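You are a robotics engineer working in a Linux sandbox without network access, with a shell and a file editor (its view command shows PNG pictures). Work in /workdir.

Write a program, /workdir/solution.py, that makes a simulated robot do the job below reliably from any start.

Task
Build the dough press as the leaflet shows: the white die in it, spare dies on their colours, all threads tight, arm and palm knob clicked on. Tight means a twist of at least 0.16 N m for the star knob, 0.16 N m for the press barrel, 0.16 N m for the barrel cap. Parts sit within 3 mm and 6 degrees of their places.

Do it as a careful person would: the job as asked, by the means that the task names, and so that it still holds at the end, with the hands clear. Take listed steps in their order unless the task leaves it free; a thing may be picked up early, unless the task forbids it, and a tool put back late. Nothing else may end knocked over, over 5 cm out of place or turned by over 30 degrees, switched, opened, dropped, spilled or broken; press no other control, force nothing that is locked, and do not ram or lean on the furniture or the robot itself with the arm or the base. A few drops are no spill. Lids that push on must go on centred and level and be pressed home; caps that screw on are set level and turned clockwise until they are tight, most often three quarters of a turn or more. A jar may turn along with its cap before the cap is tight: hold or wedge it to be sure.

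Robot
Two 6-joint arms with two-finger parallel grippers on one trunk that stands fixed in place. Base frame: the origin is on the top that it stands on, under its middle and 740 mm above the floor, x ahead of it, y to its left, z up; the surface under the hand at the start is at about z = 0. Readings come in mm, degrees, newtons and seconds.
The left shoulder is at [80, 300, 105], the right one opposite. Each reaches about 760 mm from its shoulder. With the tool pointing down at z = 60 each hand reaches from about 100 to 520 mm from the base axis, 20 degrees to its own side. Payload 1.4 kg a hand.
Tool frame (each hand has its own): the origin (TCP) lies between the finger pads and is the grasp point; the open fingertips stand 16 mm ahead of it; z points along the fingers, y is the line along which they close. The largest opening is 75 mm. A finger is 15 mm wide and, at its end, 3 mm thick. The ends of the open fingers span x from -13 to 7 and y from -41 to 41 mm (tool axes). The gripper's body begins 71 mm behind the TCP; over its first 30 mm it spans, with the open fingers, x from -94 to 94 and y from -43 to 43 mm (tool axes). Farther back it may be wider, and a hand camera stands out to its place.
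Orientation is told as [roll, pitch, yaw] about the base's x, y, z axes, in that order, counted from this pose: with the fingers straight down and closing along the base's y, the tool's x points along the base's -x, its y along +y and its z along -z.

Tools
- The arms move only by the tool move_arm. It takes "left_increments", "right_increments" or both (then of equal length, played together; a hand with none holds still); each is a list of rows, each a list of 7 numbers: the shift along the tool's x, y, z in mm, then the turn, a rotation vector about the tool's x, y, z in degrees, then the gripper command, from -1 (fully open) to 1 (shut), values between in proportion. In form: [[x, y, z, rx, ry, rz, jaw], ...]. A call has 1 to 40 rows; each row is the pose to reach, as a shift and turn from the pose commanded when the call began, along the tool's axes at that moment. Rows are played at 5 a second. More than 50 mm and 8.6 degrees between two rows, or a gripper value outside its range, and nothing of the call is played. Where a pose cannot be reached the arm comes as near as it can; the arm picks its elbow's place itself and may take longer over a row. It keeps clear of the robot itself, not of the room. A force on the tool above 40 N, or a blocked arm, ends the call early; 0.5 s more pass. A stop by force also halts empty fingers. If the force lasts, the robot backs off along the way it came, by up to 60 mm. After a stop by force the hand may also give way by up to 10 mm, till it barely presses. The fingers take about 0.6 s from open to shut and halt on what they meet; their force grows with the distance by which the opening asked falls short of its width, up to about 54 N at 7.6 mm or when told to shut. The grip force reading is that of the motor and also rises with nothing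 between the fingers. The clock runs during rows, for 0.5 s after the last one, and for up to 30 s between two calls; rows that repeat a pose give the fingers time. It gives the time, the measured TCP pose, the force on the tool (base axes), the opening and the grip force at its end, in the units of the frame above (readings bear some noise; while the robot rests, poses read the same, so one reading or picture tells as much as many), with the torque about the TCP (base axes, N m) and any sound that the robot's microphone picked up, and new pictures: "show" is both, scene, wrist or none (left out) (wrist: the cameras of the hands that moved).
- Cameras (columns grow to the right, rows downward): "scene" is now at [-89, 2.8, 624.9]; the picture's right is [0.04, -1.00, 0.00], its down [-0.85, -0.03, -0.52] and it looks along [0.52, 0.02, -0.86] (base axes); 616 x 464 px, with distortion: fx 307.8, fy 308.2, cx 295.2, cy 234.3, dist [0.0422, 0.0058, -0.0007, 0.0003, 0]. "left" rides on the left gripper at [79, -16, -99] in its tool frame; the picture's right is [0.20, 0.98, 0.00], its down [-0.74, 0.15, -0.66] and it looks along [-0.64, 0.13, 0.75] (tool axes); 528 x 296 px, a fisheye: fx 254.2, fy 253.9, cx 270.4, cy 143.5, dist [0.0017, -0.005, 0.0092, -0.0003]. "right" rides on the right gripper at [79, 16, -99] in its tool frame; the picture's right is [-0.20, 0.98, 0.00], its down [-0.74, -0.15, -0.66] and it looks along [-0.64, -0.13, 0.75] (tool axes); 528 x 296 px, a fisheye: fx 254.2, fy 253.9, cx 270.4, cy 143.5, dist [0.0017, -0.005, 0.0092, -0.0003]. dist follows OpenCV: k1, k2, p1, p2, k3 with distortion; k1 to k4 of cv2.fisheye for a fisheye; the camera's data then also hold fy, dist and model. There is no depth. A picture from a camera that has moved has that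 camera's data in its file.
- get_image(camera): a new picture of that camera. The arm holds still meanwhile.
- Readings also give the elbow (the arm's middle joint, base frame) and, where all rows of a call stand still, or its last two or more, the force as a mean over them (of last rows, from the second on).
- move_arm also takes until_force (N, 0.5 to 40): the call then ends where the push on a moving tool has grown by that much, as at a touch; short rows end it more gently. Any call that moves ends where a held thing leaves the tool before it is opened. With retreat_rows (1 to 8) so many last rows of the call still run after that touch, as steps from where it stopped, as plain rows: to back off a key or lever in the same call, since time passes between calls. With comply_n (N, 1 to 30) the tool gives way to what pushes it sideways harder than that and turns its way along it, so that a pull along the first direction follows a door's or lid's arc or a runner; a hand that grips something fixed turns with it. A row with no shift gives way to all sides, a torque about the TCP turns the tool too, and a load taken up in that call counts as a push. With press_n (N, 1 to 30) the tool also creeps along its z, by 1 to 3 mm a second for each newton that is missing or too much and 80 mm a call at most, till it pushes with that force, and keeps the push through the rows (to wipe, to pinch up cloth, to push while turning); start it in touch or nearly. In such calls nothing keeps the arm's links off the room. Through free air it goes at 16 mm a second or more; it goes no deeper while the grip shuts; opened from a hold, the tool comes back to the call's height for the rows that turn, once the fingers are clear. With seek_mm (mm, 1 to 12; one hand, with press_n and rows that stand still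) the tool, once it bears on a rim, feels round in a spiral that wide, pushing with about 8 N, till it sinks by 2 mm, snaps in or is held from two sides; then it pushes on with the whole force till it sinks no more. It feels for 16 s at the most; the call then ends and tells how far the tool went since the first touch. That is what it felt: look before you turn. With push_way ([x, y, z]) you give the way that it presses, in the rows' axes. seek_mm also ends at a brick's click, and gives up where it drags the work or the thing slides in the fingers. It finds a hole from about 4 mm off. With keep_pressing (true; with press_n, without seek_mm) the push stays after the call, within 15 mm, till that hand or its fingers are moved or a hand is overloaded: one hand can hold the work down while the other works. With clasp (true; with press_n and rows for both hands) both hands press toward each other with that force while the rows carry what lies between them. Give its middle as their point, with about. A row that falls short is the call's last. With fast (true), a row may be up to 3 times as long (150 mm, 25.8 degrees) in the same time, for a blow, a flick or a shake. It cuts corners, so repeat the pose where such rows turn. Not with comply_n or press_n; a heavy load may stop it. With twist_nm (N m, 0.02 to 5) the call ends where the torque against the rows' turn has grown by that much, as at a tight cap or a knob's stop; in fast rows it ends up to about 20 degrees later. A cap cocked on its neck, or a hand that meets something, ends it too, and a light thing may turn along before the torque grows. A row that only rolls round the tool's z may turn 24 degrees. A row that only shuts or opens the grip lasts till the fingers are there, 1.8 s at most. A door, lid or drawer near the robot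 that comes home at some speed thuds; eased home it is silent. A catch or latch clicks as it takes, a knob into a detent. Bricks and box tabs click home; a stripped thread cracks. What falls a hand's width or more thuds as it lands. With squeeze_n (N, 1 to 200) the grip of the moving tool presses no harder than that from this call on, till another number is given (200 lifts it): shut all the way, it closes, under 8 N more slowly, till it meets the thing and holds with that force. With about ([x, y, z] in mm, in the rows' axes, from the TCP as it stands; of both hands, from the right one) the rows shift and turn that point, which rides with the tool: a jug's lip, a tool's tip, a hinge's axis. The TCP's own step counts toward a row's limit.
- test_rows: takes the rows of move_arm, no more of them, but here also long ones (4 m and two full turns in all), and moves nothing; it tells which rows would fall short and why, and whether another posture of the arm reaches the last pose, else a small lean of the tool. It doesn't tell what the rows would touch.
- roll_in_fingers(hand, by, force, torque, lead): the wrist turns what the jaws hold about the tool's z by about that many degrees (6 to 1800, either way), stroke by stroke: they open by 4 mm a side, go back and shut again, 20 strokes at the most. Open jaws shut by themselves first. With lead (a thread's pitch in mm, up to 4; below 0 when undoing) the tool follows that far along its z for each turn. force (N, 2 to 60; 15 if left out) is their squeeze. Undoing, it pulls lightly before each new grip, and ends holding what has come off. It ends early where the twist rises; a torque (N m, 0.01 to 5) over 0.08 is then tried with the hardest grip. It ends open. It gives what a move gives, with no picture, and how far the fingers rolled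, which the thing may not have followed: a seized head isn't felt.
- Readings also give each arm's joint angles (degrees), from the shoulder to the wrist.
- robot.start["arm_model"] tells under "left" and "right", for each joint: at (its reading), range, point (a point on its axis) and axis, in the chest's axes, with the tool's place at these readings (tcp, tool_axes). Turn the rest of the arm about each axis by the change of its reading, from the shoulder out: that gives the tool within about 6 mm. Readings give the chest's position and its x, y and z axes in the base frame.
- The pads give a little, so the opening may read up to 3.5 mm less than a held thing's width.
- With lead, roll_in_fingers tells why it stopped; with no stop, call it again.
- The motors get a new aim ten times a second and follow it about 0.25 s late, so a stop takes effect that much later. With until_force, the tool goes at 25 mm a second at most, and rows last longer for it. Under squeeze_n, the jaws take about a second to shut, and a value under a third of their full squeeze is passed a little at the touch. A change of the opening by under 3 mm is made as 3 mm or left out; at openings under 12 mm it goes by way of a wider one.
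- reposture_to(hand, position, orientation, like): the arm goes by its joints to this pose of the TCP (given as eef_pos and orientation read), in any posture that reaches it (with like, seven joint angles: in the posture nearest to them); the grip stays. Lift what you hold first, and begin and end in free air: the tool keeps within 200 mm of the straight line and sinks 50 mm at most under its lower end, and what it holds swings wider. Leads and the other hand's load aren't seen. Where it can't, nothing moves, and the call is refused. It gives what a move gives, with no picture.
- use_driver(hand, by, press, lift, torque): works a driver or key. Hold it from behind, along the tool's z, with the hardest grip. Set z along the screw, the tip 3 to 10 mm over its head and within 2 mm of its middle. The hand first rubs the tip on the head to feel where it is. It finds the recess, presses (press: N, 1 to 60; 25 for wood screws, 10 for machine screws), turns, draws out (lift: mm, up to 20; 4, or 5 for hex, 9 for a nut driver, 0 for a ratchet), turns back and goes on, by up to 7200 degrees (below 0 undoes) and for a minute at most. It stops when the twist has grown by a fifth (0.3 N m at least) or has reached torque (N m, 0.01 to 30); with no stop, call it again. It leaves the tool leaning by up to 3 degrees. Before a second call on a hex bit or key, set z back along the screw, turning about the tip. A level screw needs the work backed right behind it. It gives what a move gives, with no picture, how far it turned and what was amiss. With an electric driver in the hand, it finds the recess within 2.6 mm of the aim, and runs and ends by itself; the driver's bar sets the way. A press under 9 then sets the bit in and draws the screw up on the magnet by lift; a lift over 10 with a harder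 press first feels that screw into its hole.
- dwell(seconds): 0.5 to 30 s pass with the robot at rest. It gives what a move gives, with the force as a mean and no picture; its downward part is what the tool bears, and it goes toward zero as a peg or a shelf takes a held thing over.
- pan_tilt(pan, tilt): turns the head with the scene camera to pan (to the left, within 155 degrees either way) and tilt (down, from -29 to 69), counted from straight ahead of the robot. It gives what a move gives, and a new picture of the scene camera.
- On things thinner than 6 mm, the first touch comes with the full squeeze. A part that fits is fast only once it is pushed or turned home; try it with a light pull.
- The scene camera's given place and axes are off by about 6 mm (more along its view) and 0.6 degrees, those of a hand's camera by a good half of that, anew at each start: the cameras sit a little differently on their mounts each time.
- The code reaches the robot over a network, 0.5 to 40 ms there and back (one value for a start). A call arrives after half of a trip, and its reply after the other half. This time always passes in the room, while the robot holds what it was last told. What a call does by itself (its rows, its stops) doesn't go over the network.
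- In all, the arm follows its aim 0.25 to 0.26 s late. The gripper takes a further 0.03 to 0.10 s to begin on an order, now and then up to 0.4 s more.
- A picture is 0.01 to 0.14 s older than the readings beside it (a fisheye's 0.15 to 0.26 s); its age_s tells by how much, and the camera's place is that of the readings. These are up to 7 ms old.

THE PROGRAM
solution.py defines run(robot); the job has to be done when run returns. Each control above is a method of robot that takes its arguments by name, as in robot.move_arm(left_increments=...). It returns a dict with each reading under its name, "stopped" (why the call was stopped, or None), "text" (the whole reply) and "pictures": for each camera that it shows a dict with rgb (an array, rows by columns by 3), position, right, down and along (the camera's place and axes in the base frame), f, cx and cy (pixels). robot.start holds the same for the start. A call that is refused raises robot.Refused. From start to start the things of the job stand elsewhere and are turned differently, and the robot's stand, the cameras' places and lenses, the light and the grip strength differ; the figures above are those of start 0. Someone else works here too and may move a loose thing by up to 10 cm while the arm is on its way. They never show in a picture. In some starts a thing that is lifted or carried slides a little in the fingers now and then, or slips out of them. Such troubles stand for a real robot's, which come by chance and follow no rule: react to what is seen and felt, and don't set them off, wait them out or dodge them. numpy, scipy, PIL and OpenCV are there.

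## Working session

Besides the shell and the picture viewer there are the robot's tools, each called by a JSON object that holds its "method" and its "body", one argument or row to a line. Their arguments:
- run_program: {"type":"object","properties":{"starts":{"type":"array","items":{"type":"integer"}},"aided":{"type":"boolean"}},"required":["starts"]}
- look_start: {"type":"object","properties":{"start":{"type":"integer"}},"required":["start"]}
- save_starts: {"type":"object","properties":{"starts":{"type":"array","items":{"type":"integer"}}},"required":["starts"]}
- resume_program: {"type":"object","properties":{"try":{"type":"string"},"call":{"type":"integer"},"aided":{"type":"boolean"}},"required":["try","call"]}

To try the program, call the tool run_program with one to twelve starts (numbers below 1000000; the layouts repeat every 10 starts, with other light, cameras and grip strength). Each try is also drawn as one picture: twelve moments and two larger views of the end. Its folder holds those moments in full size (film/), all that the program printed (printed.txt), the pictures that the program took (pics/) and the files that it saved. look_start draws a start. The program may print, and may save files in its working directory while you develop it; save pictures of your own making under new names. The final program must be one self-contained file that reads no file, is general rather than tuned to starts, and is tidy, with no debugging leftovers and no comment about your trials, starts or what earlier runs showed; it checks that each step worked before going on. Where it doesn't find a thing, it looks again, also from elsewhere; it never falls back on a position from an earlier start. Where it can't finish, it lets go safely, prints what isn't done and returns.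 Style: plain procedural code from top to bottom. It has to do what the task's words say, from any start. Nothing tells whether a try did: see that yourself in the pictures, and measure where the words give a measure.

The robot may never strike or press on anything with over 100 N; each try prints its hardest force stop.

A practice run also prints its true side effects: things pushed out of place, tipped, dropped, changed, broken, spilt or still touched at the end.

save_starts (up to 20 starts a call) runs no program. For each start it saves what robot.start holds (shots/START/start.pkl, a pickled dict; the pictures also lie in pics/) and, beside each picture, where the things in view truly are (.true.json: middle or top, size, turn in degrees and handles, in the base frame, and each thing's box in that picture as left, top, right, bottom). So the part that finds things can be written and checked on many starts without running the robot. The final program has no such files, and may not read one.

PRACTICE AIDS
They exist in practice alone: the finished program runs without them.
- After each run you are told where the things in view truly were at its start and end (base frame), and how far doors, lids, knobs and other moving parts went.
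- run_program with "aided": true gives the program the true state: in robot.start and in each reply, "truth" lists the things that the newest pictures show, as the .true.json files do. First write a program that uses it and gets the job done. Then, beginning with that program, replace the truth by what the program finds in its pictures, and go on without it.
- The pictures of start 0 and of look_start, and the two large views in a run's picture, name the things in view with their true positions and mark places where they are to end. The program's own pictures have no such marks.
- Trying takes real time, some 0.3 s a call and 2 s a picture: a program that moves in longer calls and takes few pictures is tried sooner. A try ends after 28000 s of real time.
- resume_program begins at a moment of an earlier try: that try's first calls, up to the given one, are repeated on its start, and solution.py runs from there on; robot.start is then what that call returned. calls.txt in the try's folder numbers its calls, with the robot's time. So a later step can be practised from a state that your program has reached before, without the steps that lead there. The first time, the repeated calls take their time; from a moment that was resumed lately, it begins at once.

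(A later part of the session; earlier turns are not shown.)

```bash
cd /workdir; cat src/80_run.py src/55_motion.py; cat dev/hooks.py dev/x9.py
```

```text
# ---------------------------------------------------------------- the job

def engaged(name):
    """Whether a part is past the last rim on its way, and only has to be made fast."""
    parent, _, rims, fastening = STEPS[name]
    return fastening != 'laid' and JOB['things'][name]['on'] == parent and norm(offset(name)[:2]) < 3 and offset(name)[2] < rims[-1][0] - 1


def take_hold_again(name):
    """Grips a part on its seat; returns the hand and the part's turn."""
    costs = {hand: seating_costs(hand, name, column(name, 'pose')) + (2 * column(name, 'cost') + column(name, 'seating'))[:, None]
             for hand in SIDE}
    hand = min(SIDE, key=lambda hand: costs[hand].min())
    style, k = np.unravel_index(costs[hand].argmin(), costs[hand].shape)
    heading = turns_of(name, 10)[k]
    JOB['things'][name]['pose'] = STEPS[name][1] @ turn('z', heading) @ shift(z=offset(name)[2])
    if costs[hand].min() >= BARRED or not grasp(name, hand, GRIPS[name][style]):
        raise RuntimeError('cannot take hold of the %s again' % name)
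    return hand, heading


def seated(name):
    """Whether a part is within the tolerances. It cannot sink into its seat, so what seems to lie lower counts less."""
    T, allowed = inv(seat_of(name)) @ where(name), 2.4 + 0.3 * JOB['tries']
    return max(norm(T[:2, 3]), T[2, 3], -T[2, 3] / 2, lean(T) / 1.4 + min(T[2, 3], 0)) < allowed


def check_seat(name, hand):
    """Makes sure that a part that was let go sits in its place; in doubt it is looked at from elsewhere."""
    parent, seat = STEPS[name][:2]
    if not study(name, hand) or not seated(name):
        doubt(name, spread(1, 2))
        watch(hand, middle_of(name), [name, parent], other_hand(hand) + ' camera')
        if not study(name, hand, 'scene'):
            JOB['fallen'].add(name)
            find_anew([name], look('scene'))
            raise RuntimeError('the %s is not seen in its place' % name)
    if not seated(name):
        raise RuntimeError('the %s is not in its place' % name)
    T = inv(seat_of(name)) @ where(name)
    believe(name, seat @ turn('z', angle(T[1, 0], T[0, 0])), spread(0.4, (0.4, 0.4, 0.7)), parent)


def surround(name):
    """Brings both cameras to a part that may lie in its seat after all; returns the hand that looks from above."""
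    parent, seat = STEPS[name][:2]
    believe(name, seat, spread(2, 3), parent)
    hand = 'left' if middle_of(name)[1] > 0 else 'right'
    if not watch(hand, middle_of(name), [name, parent]):
        raise RuntimeError('cannot get a view of the %s' % name)
    watch(other_hand(hand), middle_of(name), [name, parent], hand + ' camera')
    return hand


def fit_part(name):
    parent, _, rims, fastening = STEPS[name]
    near_seat = JOB['things'][name]['on'] == parent and norm(offset(name)) < 6
    if fastening == 'laid' and near_seat and JOB['tries'] % 2:
        hand = surround(name)
    elif engaged(name):
        hand, heading = take_hold_again(name)
        FASTEN[fastening](name, hand, heading)
    else:
        hand = bring(name)
        heading = line_up(name, hand)
        for rim, sink in rims:
            feel_in(name, hand, heading, rim, sink)
        FASTEN[fastening](name, hand, heading)
    check_seat(name, hand)
    JOB['done'].append(name)


def withdraw(hand):
    """Gets a hand clear of the work: a held part goes straight up, empty fingers open and go straight back."""
    load = load_of(hand)
    if abs(posture(hand) - PARKED).max() < 8:
        return
    relax(hand)
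    if load:
        over = offset(load[0])
        draw_back(hand, shift(z=max(10, hover(load[0]) - over[2]) if norm(over[:2]) < 15 else 10) @ where(hand), 2)
    else:
        set_jaws(hand, min(75, JOB['reading'][hand + '_opening'] + 18))
        if room(hand, posture(hand), JOB[hand]['opening']) < 20:
            draw_back(hand, where(hand) @ shift(z=-45), 2)
    park(hand)


def attempt(action, *arguments):
    """Carries out an action; tells whether it went well."""
    try:
        action(*arguments)
    except (RuntimeError, ValueError, JOB['robot'].Refused) as trouble:
        print('trouble:', trouble)
        return False
    return True


def persist(action, *arguments):
    """Tries an action several times, with the hands withdrawn and the table looked over in between."""
    for tries in range(6):
        JOB['tries'] = tries
        if attempt(action, *arguments):
            JOB['tries'] = 0
            return True
        for hand in 2 * sorted(SIDE, key=lambda hand: bool(load_of(hand))):
            attempt(withdraw, hand)
            forget_bends(hand, 0.07)
        attempt(survey)
        for hand in SIDE:
            if load_of(hand) and tries > 1:
                attempt(put_aside, hand)
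            if not load_of(hand) and tries in (2, 4):
                forget_bends(hand, 0.4)
                attempt(calibrate, hand)
    return False


def run(robot):
    JOB.update(robot=robot, reading=robot.start)
    start_belief()
    for hand in SIDE:
        spot(hand, take_in(hand, robot.start['pictures'][hand]))
    picture = take_in('scene', robot.start['pictures']['scene'])
    for names in (FIXTURES[:1], FIXTURES):
        scan(picture, names)
    going = persist(survey) and all(persist(calibrate, hand) for hand in ('right', 'left'))
    for _ in range(len(STEPS) + 5):
        review(look('scene'))
        to_do = [name for name in STEPS if name not in JOB['done']]
        if not going or not to_do:
            break
        going = persist(fit_part, to_do[0])
    for hand in SIDE:
        if load_of(hand):
            attempt(put_aside, hand)
        attempt(park, hand)
    print('not done: ' + ', '.join(to_do) if to_do else 'the dough press is built')
# ---------------------------------------------------------------- moving the arms
# The joints are springs with friction: a command leads its joint by the friction's share, and by that of a wanted force.

LAG = np.array([0.4, 0.8, 0.95, 0.72, 0.72, 0.62])
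STIFFNESS = np.radians([80, 80, 80, 10, 10, 10])
WEIGHTS = {'barrel': 2.3, 'barrel cap': 1.3, 'plunger': 0.8, 'press arm': 1.2, 'drip cup': 0.8}


def act(control, **arguments):
    """Calls a control of the robot and takes in its readings."""
    reply = getattr(JOB['robot'], control)(**arguments)
    if 'left_eef_pos' in reply:
        JOB['reading'] = reply
        for hand in SIDE:
            JOB[hand]['motors'] = inverse(hand, read_pose(hand))
    return reply


def anchor(hand):
    """Where the commanded pose is in doubt, commands the pose that the tool has."""
    arm, reading = JOB[hand], JOB['reading']
    if arm['adrift']:
        arm['command'] = arm['motors']
        act('reposture_to', hand=hand, position=reading[hand + '_eef_pos'], orientation=reading[hand + '_orientation'])
        arm['adrift'] = False


def play(hand, commands, **options):
    """Plays joint commands as rows; raises if they were cut short or the hand lost its load. A stop halts both arms."""
    arm = JOB[hand]
    for k in range(0, len(commands), 40):
        poses = forward(hand, [arm['command'], *commands[k:k + 40]])
        steps = untwist(inv(poses[:-1]) @ poses[1:])
        fast = bool(norm(steps[:, :3], axis=1).max() > 48 or norm(steps[:, 3:], axis=1).max() > 8)
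        rows = np.c_[untwist(inv(poses[0]) @ poses[1:]), np.full(len(steps), 1 - arm['opening'] / 37.5)]
        reply = act('move_arm', **{hand + '_increments': rows.tolist()}, fast=fast, **options)
        arm['command'] = commands[k:k + 40][-1]
        halted = reply['stopped'] or 'out of reach' in reply['text'] and 'a pose was out of reach'
        for each in SIDE if reply['stopped'] else [hand] * bool(halted):
            JOB[each].update(command=JOB[each]['motors'], push=np.zeros(6), adrift=True)
        load = load_of(hand)
        if load and reply[hand + '_opening'] < arm['held width'] - 5:
            note_fall(load[0])
            raise RuntimeError('the %s slipped out of the fingers' % load[0])
        if halted and 'torque grew' in halted:
            break
        if halted:
            raise RuntimeError('the %s arm stopped: %s' % (hand, halted))
    return reply


def lead_for(hand, q, force):
    """The lead by which the joints bear the load's weight and push the load, or else the fingertips, with a force."""
    load = load_of(hand)
    at = apply(forward(hand, q) @ load[1], SHAPES[load[0]]['middle'][None])[0] if load else forward(hand, q)[:3, 3]
    force = np.add(force, (0, 0, WEIGHTS.get(load[0], 0.2) if load else 0))
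    return joint_twists(hand, q)[0].T @ np.r_[force, np.radians(np.cross(at, force))] * 0.0573 / STIFFNESS


def steer(hand, way, rest=2, force=(0, 0, 0), **options):
    """Follows true joint angles, one for each row, with a lead against friction and for a force."""
    anchor(hand)
    arm = JOB[hand]
    bend, before = posture(hand) - arm['motors'], arm['motors']
    lead = arm['sag'] + np.clip(arm['command'] - before - arm['push'] - arm['sag'], -2 * LAG, 2 * LAG)
    here, heading, commands = before, np.zeros(6), []
    for q in np.array(way) - bend:
        moving = abs(q - here) > 0.05
        heading = np.where(moving, np.sign(q - here), heading)
        lead = np.where(moving & (heading * (lead - arm['sag']) < 0.6 * LAG), arm['sag'] + 0.9 * heading * LAG, lead)
        here = np.where(moving, q, here)
        commands.append(here + lead)
    push = lead_for(hand, way[-1], force)
    commands = commands + np.linspace(arm['push'], push, len(commands) + 1)[1:]
    arm['push'] = push
    reply = play(hand, [*commands] + [commands[-1]] * rest, **options)
    if rest > 1 and not np.any(force):
        surprise = np.clip(arm['command'] - arm['motors'] - push - heading * LAG - arm['sag'], -0.7, 0.7)
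        arm['sag'] = np.clip(arm['sag'] + 0.45 * surprise * (heading * (arm['motors'] - before) > 0.5), -1.2, 1.2)
    return reply


def paced(hand, way, mm):
    """Cuts a way into rows of at most so many mm, easing in and out."""
    poses = forward(hand, way)
    steps = untwist(inv(poses[:-1]) @ poses[1:])
    lengths = np.max([norm(steps[:, :3], axis=1), 3 * norm(steps[:, 3:], axis=1), 4 * abs(np.diff(way, axis=0)[:, :5]).max(1)], 0)
    marks = np.r_[0, np.cumsum(lengths + 1e-6)]
    count = int(marks[-1] / mm + 0.6) + 1 + (marks[-1] > mm)
    ramp = np.arange(1, count + 1)
    pace = np.minimum(1, np.minimum(ramp / 2, ramp[::-1] / 2.5))
    return np.stack([np.interp(np.cumsum(pace) / pace.sum() * marks[-1], marks, joint) for joint in np.transpose(way)], 1)


def travel(hand, goal, rest=2):
    steer(hand, paced(hand, find_way(hand, goal), 46 if load_of(hand) else 56), rest)


def line_to(hand, T):
    """The joint angles along the straight line from the tool to a pose."""
    start = where(hand)
    return joints_for(hand, start @ twist(np.linspace(0, 1, 12)[:, None] * untwist(inv(start) @ T)))


def glide(hand, T, mm=12, **options):
    way = line_to(hand, T)
    if slack(hand, way[-1]) < -6:
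        raise RuntimeError('a pose is beyond the %s arm' % hand)
    return steer(hand, paced(hand, way, mm), **options)


def draw_back(hand, T, rest):
    """Moves the tool straight towards a pose, as far as the joints allow."""
    way = line_to(hand, T)
    steer(hand, paced(hand, way[:max(2, np.cumprod(slack(hand, way) > -5).sum())], 12), rest)


def settle(hand, T, across, upright):
    """Corrects the tool's place, twice at most, till it is within these tolerances."""
    for _ in range(2):
        if norm((where(hand) - T)[:3, 3] / (across, across, upright)) < 1:
            break
        glide(hand, T, rest=1)


def relax(hand):
    """Lets the arm stop pushing."""
    anchor(hand)
    arm = JOB[hand]
    rows = 1 + int(abs(arm['push']).sum() / 7)
    arm['push'] = lead_for(hand, posture(hand), 0)
    play(hand, np.linspace(arm['command'], arm['motors'] + arm['sag'] + arm['push'], rows + 1)[1:])


def set_jaws(hand, opening, squeeze=200):
    anchor(hand)
    JOB[hand]['opening'] = float(opening)
    return play(hand, [JOB[hand]['command']], squeeze_n=squeeze)[hand + '_opening']


def park(hand):
    if abs(posture(hand) - PARKED).max() > 8:
        travel(hand, PARKED, 0)
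        JOB[hand]['adrift'] = True



# ================= DEV ONLY
import pickle, time, traceback, os
np.set_printoptions(precision=1,suppress=True,linewidth=220)
DEV={'n':0,'log':open('log.txt','w'),'pics':[],'t0':time.time(),'truth':{},'k':0}
TRUE={'dough press stand':'stand','dough press leaflet':'leaflet','die board':'left board','press parts board':'right board','steel drip cup':'drip cup','press plunger':'plunger','press barrel':'barrel',**{c+' press die':c+' die' for c in('red','yellow','green','blue','white')}}
def log(*a):
    print('[%d %.0fs]'%(DEV['n'],JOB['reading']['time']),*a,file=DEV['log']);DEV['log'].flush()
def say(*a): log(*a);print('[%d]'%DEV['n'],*a)
def true_pose(n,t):
    R=turn('z',t['yaw']+(90 if n=='leaflet' else 0));c=t['centre']
    if n in('stand','leaflet','left board','right board'): return shift(c[0],c[1],0)@R
    return shift(*c)@R@shift(-53.5*(n=='press arm'),0,-t['size'][2]/2)
def brief(T): return '(%.1f %.1f %.1f | %.1f %.1f yaw %.1f)'%(*T[:3,3],np.degrees(T[0,2]),np.degrees(T[1,2]),angle(T[1,0],T[0,0]))
_act=act
def act(control,**k):
    DEV['n']+=1
    r=_act(control,**k)
    for t in r.get('truth') or []: DEV['truth'][TRUE.get(t['name'],t['name'])]=dict(t,n=DEV['n'])
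    extra=[l for l in r['text'].split('\n') if not l.startswith(('time:','left_','right_','chest','head pan','left joints','right joints')) and l.strip()]
    if control=='test_rows': log('  test',r['text'][:200].replace('\n',' / '))
    elif control!='get_image':
        h=k.get('hand') or ('left' if 'left_increments' in k else 'right')
        o={a:(np.round(b,2).tolist() if a in('push_way','about') else b) for a,b in k.items() if 'increments' not in a and a not in('hand','position','orientation')}
        log('  ',control[:4],h[0],len(k.get(h+'_increments',[])),o or '',where(h)[:3,3],'e',JOB[h]['motors'].round(0),'F',r[h+'_wrist_force'],r[h+'_wrist_torque'],'op',r[h+'_opening'],' / '.join(extra)[:400])
    return r
_take_in=take_in
def take_in(camera,picture):
    p=_take_in(camera,picture);p['fits']=[];p['n']=DEV['n'];flush_pics();DEV['pics'].append(p)
    pickle.dump(({k:v for k,v in JOB.items() if k!='robot' and k!='reading'},{k:v for k,v in JOB['reading'].items() if k!='pictures'},{k:p[k] for k in p if k not in('smooth','channels','level','ridges','fits','maps')},DEV['truth']),open('v%03d.pkl'%DEV['n'],'wb'))
    return p
def flush_pics():
    for p in DEV['pics']:
        im=cv2.resize(np.ascontiguousarray(p['rgb'][...,::-1]),None,fx=2,fy=2,interpolation=cv2.INTER_CUBIC)
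        for f in p['fits']:
            for u,g in zip(f['pixels'],f['hits']):
                x,y=np.round((u+.5)*2-.5).astype(int)
                if 0<=x<im.shape[1]-1 and 0<=y<im.shape[0]-1: im[y:y+2,x:x+2]=(0,255,0) if g>.4 else (255,0,255)
        cv2.imwrite('v%03d.jpg'%p['n'],im[::-1,::-1] if p['model']=='fisheye' else im)
    DEV['pics']=[]
_match=match
def match(name,picture,*a,**k):
    f=_match(name,picture,*a,**k);DEV['last']=f
    if f: picture.setdefault('fits',[]).append(f)
    return f
_spot=spot
def spot(name,picture,*a,**k):
    before=relative(name,picture['camera'])[0];r=_spot(name,picture,*a,**k);f=DEV['last']
    d=untwist(inv(before)@relative(name,picture['camera'])[0]);t=DEV['truth'].get(name);e=''
    if t and t['n']==picture.get('n'):
        c=apply(where(name),np.array([[53.5*(name=='press arm'),0,t['size'][2]/2]]))[0];e='err %s tilt %.0f/%s'%(c-t['centre'],lean(where(name)),t.get('tilt',0))
    log('spot',name,picture['camera'][:5],r,'m %.2f n %d s %.1f'%(f['match'],f['amount'],f['strain']) if f else '','d',d,e)
    return r
def snapshot(tag):
    pickle.dump({k:v for k,v in JOB.items() if k!='robot' and k!='reading'},open('snap%03d.pkl'%DEV['n'],'wb'));log('SNAP',tag)
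def guarded(f):
    def run(robot):
        try: f(robot)
        except Exception: say(traceback.format_exc()[-900:])
        flush_pics();pickle.dump(DEV.get('steers'),open('steers.pkl','wb'));say('real %.0f s, sim %.0f s, cpu %.0f s'%(time.time()-DEV['t0'],JOB['reading']['time'],time.process_time()))
    return run
_glide=glide
def glide(hand,T,*a,**k):
    r=_glide(hand,T,*a,**k);l=load_of(hand)
    if l and norm(offset(l[0])[:2])<12:
        S=seat_of(l[0]);w=inv(S)@T@l[1]
        log('      want',w[:3,3],'got',offset(l[0]),'tilt',np.degrees((inv(S)@where(l[0]))[:2,2]),'f',np.array(k.get('force',0)),'lead',JOB[hand]['command']-JOB[hand]['motors'])
    return r
def seen(name): 
    t=DEV['truth'].get(name,{});return '%s c=%s yaw %s tilt %s (call %s)'%(name,t.get('centre'),t.get('yaw'),t.get('tilt'),t.get('n'))
_swing=swing
def swing(name,h,grip,hs,*c,**k):
    A=seat_of(name);r=_swing(name,h,grip,hs,*c,**k);a,b=hs
    w=inv(A@turn('z',b))@where(h)@inv(grip)
    if b<a: log('      swing %.0f short %.1f'%(b-a,angle(w[1,0],w[0,0])),w[:3,3],'h %.1f'%c[0][1],'tq',r[h+'_wrist_torque'],'grip',r[h+'_grip_force'],'STOP' if r['stopped'] else '')
    return r
_study=study
def study(name,*cameras):
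    r=_study(name,*cameras);T=inv(seat_of(name))@where(name);c=relative(name,STEPS[name][0])[2]
    log('  == STUDY',name,offset(name),'tilt',np.degrees(T[:2,2]),'sd',np.sqrt(np.diag(c))[:3].round(2).tolist(),seen(name));return r
_agreement=agreement
def agreement(name,picture):
    r=_agreement(name,picture);log('   agree %.2f'%r);return r
_steer=steer
def steer(hand,way,rest=2,force=(0,0,0),**k):
    a=JOB[hand];m0=a['motors'].copy();sag=a['sag'].copy();r=_steer(hand,way,rest,force,**k);l=load_of(hand)
    DEV.setdefault('steers',[]).append(dict(n=DEV['n'],hand=hand,way=np.array(way),m0=m0,m=a['motors'],c=a['command'],push=a['push'],sag=sag,rest=rest,force=np.array(force),load=l,u=lead_for(hand,posture(hand),(0,0,1))-lead_for(hand,posture(hand),0),q=posture(hand)))
    return r
def traced(name,show=lambda r:''):
    f=globals()[name]
    def g(*a,**k):
        w=[x if isinstance(x,(str,float,int)) else '.' for x in a];log('>>',name,*w)
        if name=='fit_part': snapshot(a[0])
        r=f(*a,**k);log('<<',name,*w,show(r));return r
    globals()[name]=g
for _n in ('survey','calibrate','fold_napkin','fit_part','withdraw','put_aside','set_down','take_hold_again','surround','check_seat','feel_in','let_go'): traced(_n)
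traced('look_closely',str);traced('body_cost',str);traced('grasp',str);traced('line_up',str);traced('watch',str)
traced('plan',lambda r:(r[0],round(angle(np.hypot(r[1]['pose'][0,2],r[1]['pose'][1,2]),-r[1]['pose'][2,2])),r[1]['width'],None if r[2] is None else brief(r[2])))
_scan=scan
def scan(picture,names):
    was=[n for n in names if lost(n)];_scan(picture,names);picture['fits']=[f for f in picture.get('fits',[]) if f['match']>.5]
    def err(n):
        t=DEV['truth'].get(n);return (apply(where(n),np.array([[53.5*(n=='press arm'),0,t['size'][2]/2]]))[0]-t['centre'])[:2].round().tolist() if t else middle_of(n)
    if was: log('SCAN',picture['camera'],{n:None if lost(n) else err(n) for n in was})
def attempt(action,*a):
    try: action(*a)
    except (RuntimeError,ValueError,JOB['robot'].Refused) as e:
        say('TROUBLE',a,str(e)[:300]);DEV['troubles']=DEV.get('troubles',0)+1
        if DEV['troubles']>DEV.get('most',99): raise Exception('too many troubles')
        return False
    return True
DEV['rng']=np.random.default_rng(int(time.time()*1000)%100000)
_act2=act
def act(control,**k):
    h=DEV.get('drop')
    if h and control=='move_arm' and len(k.get(h+'_increments',[]))>6:
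        rows=np.array(k[h+'_increments']);r=int(DEV['rng'].integers(1,5));DEV['drop']=None
        rows=rows[:r+4];rows[r:,6]=max(-1,1-(JOB[h]['held width']+14)/37.5);k[h+'_increments']=rows.tolist()
        log('DROP at row',r,(forward(h,JOB[h]['command'])@twist(rows[r,:6]))[:3,3])
        reply=dict(_act2(control,**k));reply['stopped']='dropped';reply[h+'_opening']=0.0;return reply
    return _act2(control,**k)
def seat_of(name):
    parent,seat=STEPS[name][:2];return (where('stand') if parent=='stand' else seat_of(parent))@seat
def drop_it(name):
    hand=bring(name);DEV['drop']=hand;line_up(name,hand)
def recover(name):
    hand=bring(name);costs=seating_costs(hand,name,inv(JOB['things'][name]['pose'])[None])[0]
    say('RECOVERED',name,hand,'cost %.0f'%costs.min())
    if name=='cleaning pin': return fit_part(name)
    line_up(name,hand);log('  over seat: lean %.0f'%lean(where(name)),middle_of(name),seen(name));put_aside(hand)
def attempt(action,*a):
    try: action(*a)
    except (RuntimeError,ValueError,JOB['robot'].Refused) as e:
        (log if 'slipped' in str(e) and action is drop_it else say)('TROUBLE',str(e)[:100]);return False
    return True
def few(n,action,name):
    for tries in range(n):
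        JOB['tries']=tries
        if attempt(action,name): JOB['tries']=0;return True
        for hand in 2*sorted(SIDE,key=lambda hand:bool(load_of(hand))): attempt(withdraw,hand)
        attempt(survey)
    JOB['tries']=0
@guarded
def run(robot):
    JOB.update(robot=robot, reading=robot.start)
    start_belief()
    for hand in SIDE: spot(hand, take_in(hand, robot.start['pictures'][hand]))
    picture = take_in('scene', robot.start['pictures']['scene'])
    for names in (FIXTURES[:1], FIXTURES): scan(picture, names)
    persist(survey)
    all(persist(calibrate, hand) for hand in ('right', 'left'))
    gone=set()
    extra=list(DEV['rng'].permutation(['star knob','barrel cap','palm knob','barrel']))
    for name in map(str,('plunger','press arm','plunger','red die','plunger','press arm',extra[0],'plunger','yellow die','press arm',extra[1],'plunger',extra[2],extra[3])):
        if JOB['reading']['time']>1300: break
        if name in gone: continue
        snapshot(name);few(1,drop_it,name);DEV['drop']=None;t=DEV['truth'].get(name,{})
        say('LANDED',name,t.get('centre'),t.get('tilt'),'| believed',None if lost(name) else (middle_of(name).round(),round(lean(where(name)))))
        if t.get('tilt',0)>130:
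            gone.add(name);c=np.array(t['centre'],float);h='left' if c[1]>0 else 'right';park(other_hand(h))
            for b in (None,h+' camera'):
                if watch(h,c,[name],b,200): look(h)
            continue
        if not few(3,recover,name): gone.add(name);say('NOT RECOVERED',seen(name))
        for hand in SIDE:
            if load_of(hand) and not attempt(put_aside,hand): lose(load_of(hand)[0]);set_jaws(hand,75)
```

```bash
cd /workdir/runs/031_start299; awk -F'[][ ]' '$2>=145 && $2<=220' log.txt | grep -v '  test' | grep -v body_cost | cut -c1-230
```

```text
[145 321s]    move l 1 {'fast': False} [331.4  40.6 300.6] e [43.  6. 64. 69. 91. -1.] F [-1.0, 1.9, -1.8] [0.03, 0.05, -0.03] op 0.0 
[146 322s]    move l 1 {'fast': False, 'squeeze_n': 200} [332.4  41.7 300.6] e [43.  6. 64. 69. 91. -1.] F [-0.6, 0.7, -2.4] [0.04, 0.04, 0.01] op 18.0 
[147 325s]    move l 9 {'fast': True} [336.7 304.6 519.9] e [  0. -35.  94.  18.  90.  -3.] F [0.8, -2.8, 4.8] [-0.02, 0.16, 0.03] op 18.0 
[147 325s] << withdraw left 
[147 325s] >> withdraw right
[147 325s] << withdraw right 
[147 325s] >> withdraw left
[147 325s] << withdraw left 
[147 325s] >> withdraw right
[147 325s] << withdraw right 
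[147 325s] >> survey
[148 326s]    pan_ r 0 {'pan': 25.0, 'tilt': 58.0} [ 365.9 -304.4  516.1] e [ -0. -36.  94.  11.  90.  -2.] F [0.8, -0.4, -1.7] [-0.01, -0.02, 0.06] op 75.0 
[148 326s] spot stand scene True m 0.77 n 863 s 0.1 d [ 0.  0.  0.  0. -0.  0.] err [0.  0.7 0.1] tilt 0/0
[148 326s] SCAN scene camera {'plunger': [8.0, -3.0]}
[149 334s]    pan_ r 0 {'pan': 0.336559793765133, 'tilt': 57.0} [ 365.3 -305.   517. ] e [ -1. -36.  94.  11.  90.  -2.] F [-0.1, 0.7, -1.4] [0.01, -0.01, 0.06] op 75.0 
[149 334s] spot stand scene True m 0.78 n 865 s 0.4 d [-0.  0. -0.  0. -0.  0.] err [0.1 0.7 0. ] tilt 0/0
[149 334s] << survey 
[149 334s] LANDED plunger [379.0, -198.0, 32.0] 89 | believed (array([ 387., -201.,   23.]), 90)
[149 334s] >> look_closely plunger
[149 334s] >> watch right . .
[150 337s]    repo r 0  [ 365.4 -304.3  516.7] e [ -1. -36.  94.  11.  89.  -2.] F [0.4, -0.1, -0.6] [-0.01, -0.03, 0.02] op 75.0 
[151 340s]    move r 13 {'fast': True} [ 376.7 -227.9  112.4] e [ 2. 22. 85. 76. 68. -4.] F [-7.4, 0.1, -3.4] [-0.07, -0.1, -0.06] op 75.0 
[151 340s] << watch right . . True
[152 340s] SCAN right camera {'plunger': None}
[152 340s] << look_closely plunger False
[152 340s] >> plan plunger
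[152 340s] TROUBLE found no grip for the plunger
[152 340s] >> withdraw left
[152 340s] << withdraw left 
[152 340s] >> withdraw right
[153 352s]    move r 1 {'fast': False} [ 377.9 -230.8  112.5] e [ 2. 22. 84. 76. 68. -4.] F [-1.2, 0.9, -0.2] [0.01, -0.03, 0.01] op 75.0 
[154 352s]    move r 1 {'fast': False, 'squeeze_n': 200} [ 377.6 -229.7  112.5] e [ 2. 22. 84. 76. 68. -4.] F [0.0, 0.6, 0.6] [0.0, 0.0, 0.02] op 75.0 
[155 355s]    move r 10 {'fast': True} [ 368.6 -302.3  510.1] e [ -0. -36.  95.  11.  89.  -2.] F [-0.2, 1.8, 5.6] [-0.07, 0.15, 0.05] op 75.0 
[155 355s] << withdraw right 
[155 355s] >> withdraw left
[155 355s] << withdraw left 
[155 355s] >> withdraw right
[155 355s] << withdraw right 
[155 355s] >> survey
[156 356s]    pan_ r 0 {'pan': 25.0, 'tilt': 58.0} [ 369.1 -301.2  510.5] e [ -0. -36.  95.  10.  89.  -2.] F [0.2, 1.1, 4.3] [-0.08, 0.12, 0.02] op 75.0 
[156 356s] spot stand scene True m 0.77 n 863 s 0.1 d [ 0.  0.  0.  0. -0. -0.] err [0.1 0.7 0. ] tilt 0/0
[156 356s] SCAN scene camera {'plunger': [8.0, -3.0]}
[157 365s]    pan_ r 0 {'pan': 0.3626799329676942, 'tilt': 57.0} [ 369.3 -302.2  509.6] e [ -0. -36.  95.  10.  89.  -2.] F [-0.5, 1.4, 3.7] [-0.07, 0.11, 0.04] op 75.0 
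[157 365s] spot stand scene True m 0.78 n 865 s 0.4 d [-0.  0. -0.  0.  0.  0.] err [0.1 0.7 0. ] tilt 0/0
[157 365s] << survey 
[157 365s] >> look_closely plunger
[157 365s] >> watch right . .
[158 367s]    repo r 0  [ 369.4 -301.9  509.6] e [ -1. -36.  95.  10.  89.  -2.] F [-0.7, 0.5, 0.9] [0.01, 0.03, -0.01] op 75.0 
[159 370s]    move r 14 {'fast': True} [ 379.4 -244.5  105.6] e [-9. 24. 91. 73. 54.  8.] F [-6.4, 2.7, -2.3] [-0.11, -0.12, 0.09] op 75.0 
[159 370s] << watch right . . True
[160 370s] SCAN right camera {'plunger': None}
[160 370s] << look_closely plunger False
[160 370s] >> plan plunger
[160 370s] TROUBLE found no grip for the plunger
[160 370s] >> withdraw left
[160 370s] << withdraw left 
[160 370s] >> withdraw right
[161 382s]    move r 1 {'fast': False} [ 379.6 -243.3  106. ] e [-9. 24. 91. 73. 54.  8.] F [1.3, 0.7, 0.8] [-0.04, 0.02, -0.01] op 75.0 
[162 383s]    move r 1 {'fast': False, 'squeeze_n': 200} [ 379.7 -243.9  106. ] e [-9. 24. 91. 73. 54.  8.] F [0.4, 0.7, 0.5] [-0.08, 0.06, 0.03] op 75.0 
[163 386s]    move r 11 {'fast': True} [ 368.8 -299.2  510.3] e [  0. -36.  95.  10.  89.  -2.] F [1.5, -1.8, 5.6] [0.05, 0.12, 0.11] op 75.0 
[163 386s] << withdraw right 
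[163 386s] >> withdraw left
[163 386s] << withdraw left 
[163 386s] >> withdraw right
[163 386s] << withdraw right 
[163 386s] >> survey
[164 387s]    pan_ r 0 {'pan': 25.0, 'tilt': 58.0} [ 369.6 -300.8  508.9] e [ -0. -36.  95.  10.  89.  -2.] F [0.3, -1.5, 4.5] [0.01, 0.11, 0.09] op 75.0 
[164 387s] spot stand scene True m 0.77 n 863 s 0.0 d [ 0.  0.  0.  0. -0.  0.] err [0.1 0.7 0. ] tilt 0/0
[164 387s] SCAN scene camera {'plunger': None}
[165 395s]    pan_ r 0 {'pan': -22.0, 'tilt': 60.0} [ 369.9 -300.3  508.2] e [  0. -36.  95.  10.  89.  -2.] F [1.4, -1.6, 2.8] [0.02, 0.14, 0.08] op 75.0 
[165 395s] spot stand scene True m 0.80 n 861 s 0.3 d [-0.  0. -0. -0.  0. -0.] err [0.1 0.7 0. ] tilt 0/0
[165 395s] SCAN scene camera {'plunger': None}
[166 402s]    pan_ r 0 {'pan': 8.241769204568072, 'tilt': 57.0} [ 370.1 -300.1  507.8] e [  0. -36.  95.  10.  89.  -2.] F [0.7, -1.2, 4.2] [0.01, 0.13, 0.06] op 75.0 
[166 402s] spot stand scene True m 0.78 n 864 s 0.1 d [-0.  0. -0. -0.  0.  0.] err [0.2 0.7 0. ] tilt 0/0
[166 402s] SCAN scene camera {'plunger': None}
[166 402s] << survey 
[166 402s] >> survey
[167 411s]    pan_ r 0 {'pan': 25.0, 'tilt': 58.0} [ 370.5 -300.4  507.2] e [  0. -36.  96.  10.  89.  -2.] F [1.1, -1.1, 2.2] [0.02, 0.13, 0.08] op 75.0 
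[167 411s] spot stand scene True m 0.76 n 863 s 0.1 d [0. 0. 0. 0. 0. 0.] err [0.2 0.7 0. ] tilt 0/0
[167 411s] SCAN scene camera {'plunger': None}
[168 419s]    pan_ r 0 {'pan': -22.0, 'tilt': 60.0} [ 370.6 -300.7  507. ] e [ -0. -36.  96.  10.  89.  -2.] F [-0.5, -0.8, 2.3] [0.03, 0.07, 0.08] op 75.0 
[168 419s] spot stand scene True m 0.80 n 861 s 0.3 d [-0.  0. -0. -0.  0. -0.] err [0.2 0.7 0. ] tilt 0/0
[168 419s] SCAN scene camera {'plunger': None}
[169 425s]    pan_ r 0 {'pan': 8.237422410663918, 'tilt': 57.0} [ 370.6 -300.5  506.8] e [  0. -36.  96.  10.  89.  -2.] F [-0.5, -1.5, 1.9] [0.01, 0.13, 0.07] op 75.0 
[169 425s] spot stand scene True m 0.78 n 864 s 0.1 d [-0.  0. -0. -0.  0.  0.] err [0.2 0.7 0. ] tilt 0/0
[169 425s] SCAN scene camera {'plunger': None}
[169 425s] << survey 
[169 425s] >> watch right . .
[170 433s]    repo r 0  [ 370.6 -299.6  506.7] e [  0. -36.  96.  10.  89.  -2.] F [0.8, -0.6, 0.6] [0.05, 0.03, 0.01] op 75.0 
[171 436s]    move r 13 {'fast': True} [ 453.3 -131.   125.5] e [12. 30. 70. 64. 60.  7.] F [-8.5, -1.9, -3.5] [-0.08, -0.13, 0.03] op 75.0 
[171 436s] << watch right . . True
[172 436s] spot stand right None  d [ 0. -0.  0. -0.  0.  0.] err [0.2 0.7 0. ] tilt 0/0
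[172 436s] SCAN right camera {'plunger': None}
[173 442s]    move r 10 {'fast': True} [ 366.9 -300.1  511. ] e [  0. -36.  95.  11.  89.  -2.] F [0.7, 1.0, 5.3] [0.03, 0.13, 0.09] op 75.0 
[173 442s] >> watch left . .
[174 443s]    repo l 0  [338.5 304.6 518.7] e [ -0. -35.  95.  17.  90.  -3.] F [-0.1, -0.1, -0.5] [-0.03, 0.01, 0.01] op 18.0 
[175 446s]    move l 13 {'fast': True} [449.4 171.6 129.1] e [ 16.  33.  60.  77.  82. -13.] F [-9.5, 3.0, -5.1] [-0.01, -0.1, 0.06] op 75.0 
[175 446s] << watch left . . True
[176 446s] spot stand left  True m 0.93 n 57 s 0.2 d [ 0.4  0.4  0.2  0.  -0.   0.1] err [0.2 0.6 0. ] tilt 0/0
[176 446s] SCAN left camera {'plunger': None}
[176 446s] >> watch left . .
[177 454s]    move l 10 {'fast': True} [218.6 206.3 140.6] e [  7. -10. 115.  78.  67.  13.] F [4.2, -1.3, 2.2] [0.08, -0.06, -0.04] op 75.0 
[177 454s] << watch left . . True
[178 454s] spot stand left  True m 0.88 n 780 s 1.7 d [ 0.5 -1.8 -0.5 -0.2  0.  -0.2] err [0.2 0.6 0.1] tilt 0/0
[178 454s] SCAN left camera {'plunger': [2.0, 11.0]}
[178 454s] >> look_closely plunger
[179 462s]    move l 10 {'fast': True} [336.7 305.  516.6] e [ -0. -36.  95.  18.  89.  -2.] F [-0.3, -1.3, -3.9] [-0.05, 0.12, -0.08] op 75.0 
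[179 462s] >> watch right . .
[180 463s]    repo r 0  [ 368.5 -299.4  509.6] e [  0. -36.  95.  10.  90.  -2.] F [0.4, 0.7, 1.8] [-0.01, 0.01, -0.01] op 75.0 
[181 466s]    move r 13 {'fast': True} [ 357.8 -174.1  104.9] e [ 14.   9. 100.  64.  84.  57.] F [-6.6, -2.5, -1.7] [-0.11, -0.08, 0.02] op 75.0 
[181 466s] << watch right . . True
[182 466s] SCAN right camera {'plunger': None}
[182 466s] << look_closely plunger False
[182 466s] >> plan plunger
[183 466s] << plan plunger ('right', 105, 46, '(240.7 -193.3 32.8 | -14.6 -54.5 yaw 75.0)')
[183 466s] >> grasp plunger right .
[184 481s]    move r 14 {'fast': True} [ 355.4 -137.2   80.7] e [ 39.  17.  95.  69.  90. -87.] F [-0.2, -0.9, 1.8] [-0.08, 0.03, -0.02] op 75.0 
[185 481s] spot plunger right True m 0.77 n 92 s 4.9 d [  4.4   2.2   9.4   9.2 -13.5   0.3] err [ 2.1  0.2 -1.8] tilt 89/89
[186 483s]    move r 7 {'fast': False} [ 356.8 -137.8   60.3] e [ 44.  24.  94.  69. 102. -73.] F [-4.3, -6.3, -1.2] [0.11, 0.02, 0.06] op 66.0 
[187 485s]    move r 6 {'fast': False} [ 359.5 -148.4   39.6] e [ 43.  25.  98.  64. 102. -73.] F [0.0, 1.3, 3.9] [0.03, 0.11, -0.04] op 66.0 
[188 486s]    move r 4 {'fast': False} [ 359.1 -148.1   34.6] e [ 43.  25.  99.  63. 103. -73.] F [-0.6, 1.2, 2.9] [0.02, 0.09, -0.07] op 66.0 
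[189 488s]    move r 1 {'fast': False, 'squeeze_n': 200} [ 358.7 -148.4   34.6] e [ 43.  25. 100.  63. 103. -73.] F [0.1, 0.6, 3.1] [0.05, 0.11, -0.01] op 44.3 
[189 488s] << grasp plunger right . True
[190 489s]    move r 5 {'fast': False} [ 359.8 -148.1   60. ] e [ 43.  24.  95.  69. 103. -73.] F [-1.1, 1.1, -5.0] [0.09, -0.04, -0.03] op 44.3 
[190 489s] >> set_down plunger right .
[191 493s]    move r 9 {'fast': True} [ 238.2 -197.5   64.2] e [ 49.  -9. 127.  57. 101. -25.] F [2.2, 4.4, 0.7] [-0.05, -0.01, 0.05] op 44.3 
[192 493s] spot plunger right True m 0.60 n 85 s 0.5 d [-0.4  0.   1.2  0.6 -0.3  0.1] err [ 2.1 -0.4 -0.6] tilt 100/100
[192 493s]    agree 0.60
[192 493s] spot plunger right True m 0.61 n 85 s 0.2 d [-0.9  0.   1.3  0.6 -0.2  0.1] err [ 1.9 -0.6 -0.3] tilt 100/100
[192 493s]    agree 0.61
[193 494s]    move r 4 {'fast': False} [ 237.5 -195.9   42.4] e [ 49.  -7. 131.  52. 101. -26.] F [0.5, -0.7, 2.5] [-0.07, -0.01, -0.07] op 44.3 
[194 496s]    move r 7 {'fast': False} [ 239.3 -195.1   34.9] e [ 49.  -6. 132.  50. 100. -27.] F [2.1, 0.3, 4.4] [0.01, 0.06, -0.06] op 44.3 
[194 496s] >> let_go plunger right . .
[195 497s]    move r 1 {'fast': False, 'squeeze_n': 200} [ 238.9 -194.9   33.7] e [ 49.  -6. 132.  49. 100. -27.] F [0.3, 0.5, 2.8] [-0.07, 0.04, -0.07] op 66.3 
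[196 499s]    move r 9 {'fast': False} [ 233.1 -189.    73.1] e [ 51.  -8. 125.  60. 100. -25.] F [1.0, -1.0, -4.0] [-0.02, -0.09, 0.07] op 66.3 
[196 499s] << let_go plunger right . . 
[196 499s] << set_down plunger right . 
[196 499s] >> look_closely plunger
[196 499s] >> watch right . .
[197 503s]    move r 12 {'fast': True} [ 207.3 -242.9  114.9] e [  8. -23. 125.  72.  83.  27.] F [2.5, 1.2, 2.1] [-0.06, -0.07, 0.07] op 75.0 
[197 503s] << watch right . . True
[198 503s] SCAN right camera {'plunger': None}
[198 503s] << look_closely plunger False
[198 503s] >> plan plunger
[202 503s] << plan plunger ('right', 88, 9.8, None)
[202 503s] >> grasp plunger right .
[203 509s]    move r 10 {'fast': True} [ 218.5 -286.3   53.8] e [-25. -24. 142.  65.  80.  77.] F [0.7, 1.5, 3.2] [-0.07, 0.02, 0.09] op 75.0 
[204 509s] spot plunger right True m 0.63 n 75 s 5.4 d [-11.5   4.4  12.    5.4  12.2  -0.3] err [ 0.2 -8.1 -2.6] tilt 113/100
[205 511s]    move r 7 {'fast': True} [ 213.2 -301.    40.7] e [-44. -15. 145.  62.  71.  59.] F [1.8, 2.1, 2.1] [-0.11, 0.04, -0.04] op 75.0 
[206 511s] spot plunger right True m 0.54 n 70 s 7.3 d [ 7.7 -6.6  8.5 -0.1  5.4  0. ] err [ -4.6  -8.7 -18.4] tilt 118/100
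[207 513s]    move r 7 {'fast': True} [ 208.1 -297.3   28.8] e [-49.  -7. 147.  59.  67.  51.] F [0.1, 2.3, 7.4] [-0.02, -0.02, -0.05] op 75.0 
[208 513s] spot plunger right True m 0.73 n 68 s 7.5 d [ 8.8 -2.6  0.8  4.7 14.7 -0. ] err [ -4.1   4.2 -39.2] tilt 134/100
[209 515s]    move r 11 {'fast': False} [ 214.5 -288.6   31.2] e [-55.   2. 149.  57.  57.  42.] F [-3.2, -6.0, 4.5] [-0.65, -0.07, -0.34] op 65.7 stops so far: 1, the hardest at 55 N / stopped in row 8 (right hand): the force on 
[209 515s] TROUBLE the right arm stopped: stopped in row 8 (right hand): the force on the tool passed its limit at 55 N
[209 515s] >> withdraw left
[209 515s] << withdraw left 
[209 515s] >> withdraw right
[210 516s]    repo r 0  [ 214.3 -288.4   31.5] e [-55.   2. 149.  58.  57.  43.] F [-0.9, -0.7, 2.0] [-0.69, -0.02, -0.24] op 65.7 stops so far: 1, the hardest at 55 N
[211 517s]    move r 1 {'fast': False} [ 214.6 -288.9   31.8] e [-55.   2. 149.  58.  57.  43.] F [-0.7, 0.4, 1.0] [-0.35, -0.02, -0.08] op 65.7 stops so far: 1, the hardest at 55 N
[212 517s]    move r 1 {'fast': False, 'squeeze_n': 200} [ 213.6 -287.9   32.8] e [-55.   2. 149.  58.  57.  43.] F [-0.8, -1.1, 1.1] [-0.41, 0.04, -0.13] op 74.7 stops so far: 1, the hardest at 55 N
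[213 519s]    move r 8 {'fast': False} [ 208.3 -321.5   63.1] e [-63.   2. 140.  70.  61.  35.] F [0.9, 3.9, -0.1] [-0.06, -0.1, -0.04] op 74.7 stops so far: 1, the hardest at 55 N
[214 523s]    move r 14 {'fast': True} [ 370.1 -301.7  507.8] e [ -1. -35.  95.  11.  89.  -1.] F [-0.4, -2.6, -3.5] [0.05, 0.16, 0.08] op 74.7 stops so far: 1, the hardest at 55 N
[214 523s] << withdraw right 
[214 523s] >> withdraw left
[214 523s] << withdraw left 
[214 523s] >> withdraw right
[214 523s] << withdraw right 
[214 523s] >> survey
[215 524s]    pan_ r 0 {'pan': 25.0, 'tilt': 58.0} [ 370.3 -303.2  508.3] e [ -1. -36.  95.  11.  89.  -2.] F [-0.1, -2.5, -4.4] [0.03, 0.14, 0.05] op 74.7 stops so far: 1, the hardest at 55 N
[215 524s] spot stand scene True m 0.77 n 863 s 0.1 d [ 0.  0. -0.  0. -0.  0.] err [0.2 1.1 0.1] tilt 0/0
[215 524s] SCAN scene camera {'plunger': None}
[216 528s]    pan_ r 0 {'pan': 0.41941375543722437, 'tilt': 57.0} [ 370.4 -303.1  509.1] e [ -0. -35.  95.  11.  89.  -2.] F [0.3, -2.0, -4.4] [0.0, 0.13, 0.09] op 74.7 stops so far: 1, the hardest at 55 N
[216 528s] spot stand scene True m 0.79 n 865 s 0.3 d [-0.  0. -0.  0. -0. -0.] err [0.2 1.1 0.1] tilt 0/0
[216 528s] << survey 
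[216 528s] NOT RECOVERED plunger c=[227.0, -239.0, 23.0] yaw 152.0 tilt 100 (call 216)
[216 528s] SNAP red die
[216 528s] >> plan red die
[217 528s] << plan red die ('left', 0, 46, None)
[217 528s] >> grasp red die left .
[218 531s]    repo l 0  [334.4 307.  523.3] e [ -1. -36.  94.  17.  89.  -2.] F [-0.4, -0.1, 0.7] [0.0, 0.01, -0.02] op 75.0 stops so far: 1, the hardest at 55 N
[219 534s]    move l 14 {'fast': True} [390.5 260.2  56.6] e [ 5. 24. 91. 65. 90. 17.] F [-1.7, 0.6, 1.4] [-0.1, -0.07, -0.03] op 75.0 stops so far: 1, the hardest at 55 N
[220 534s] spot red die left  True m 0.88 n 68 s 0.3 d [ 0.6  0.7  0.8  0.2 -0.6  0. ] err [-0.6  1.   0.6] tilt 1/0
```

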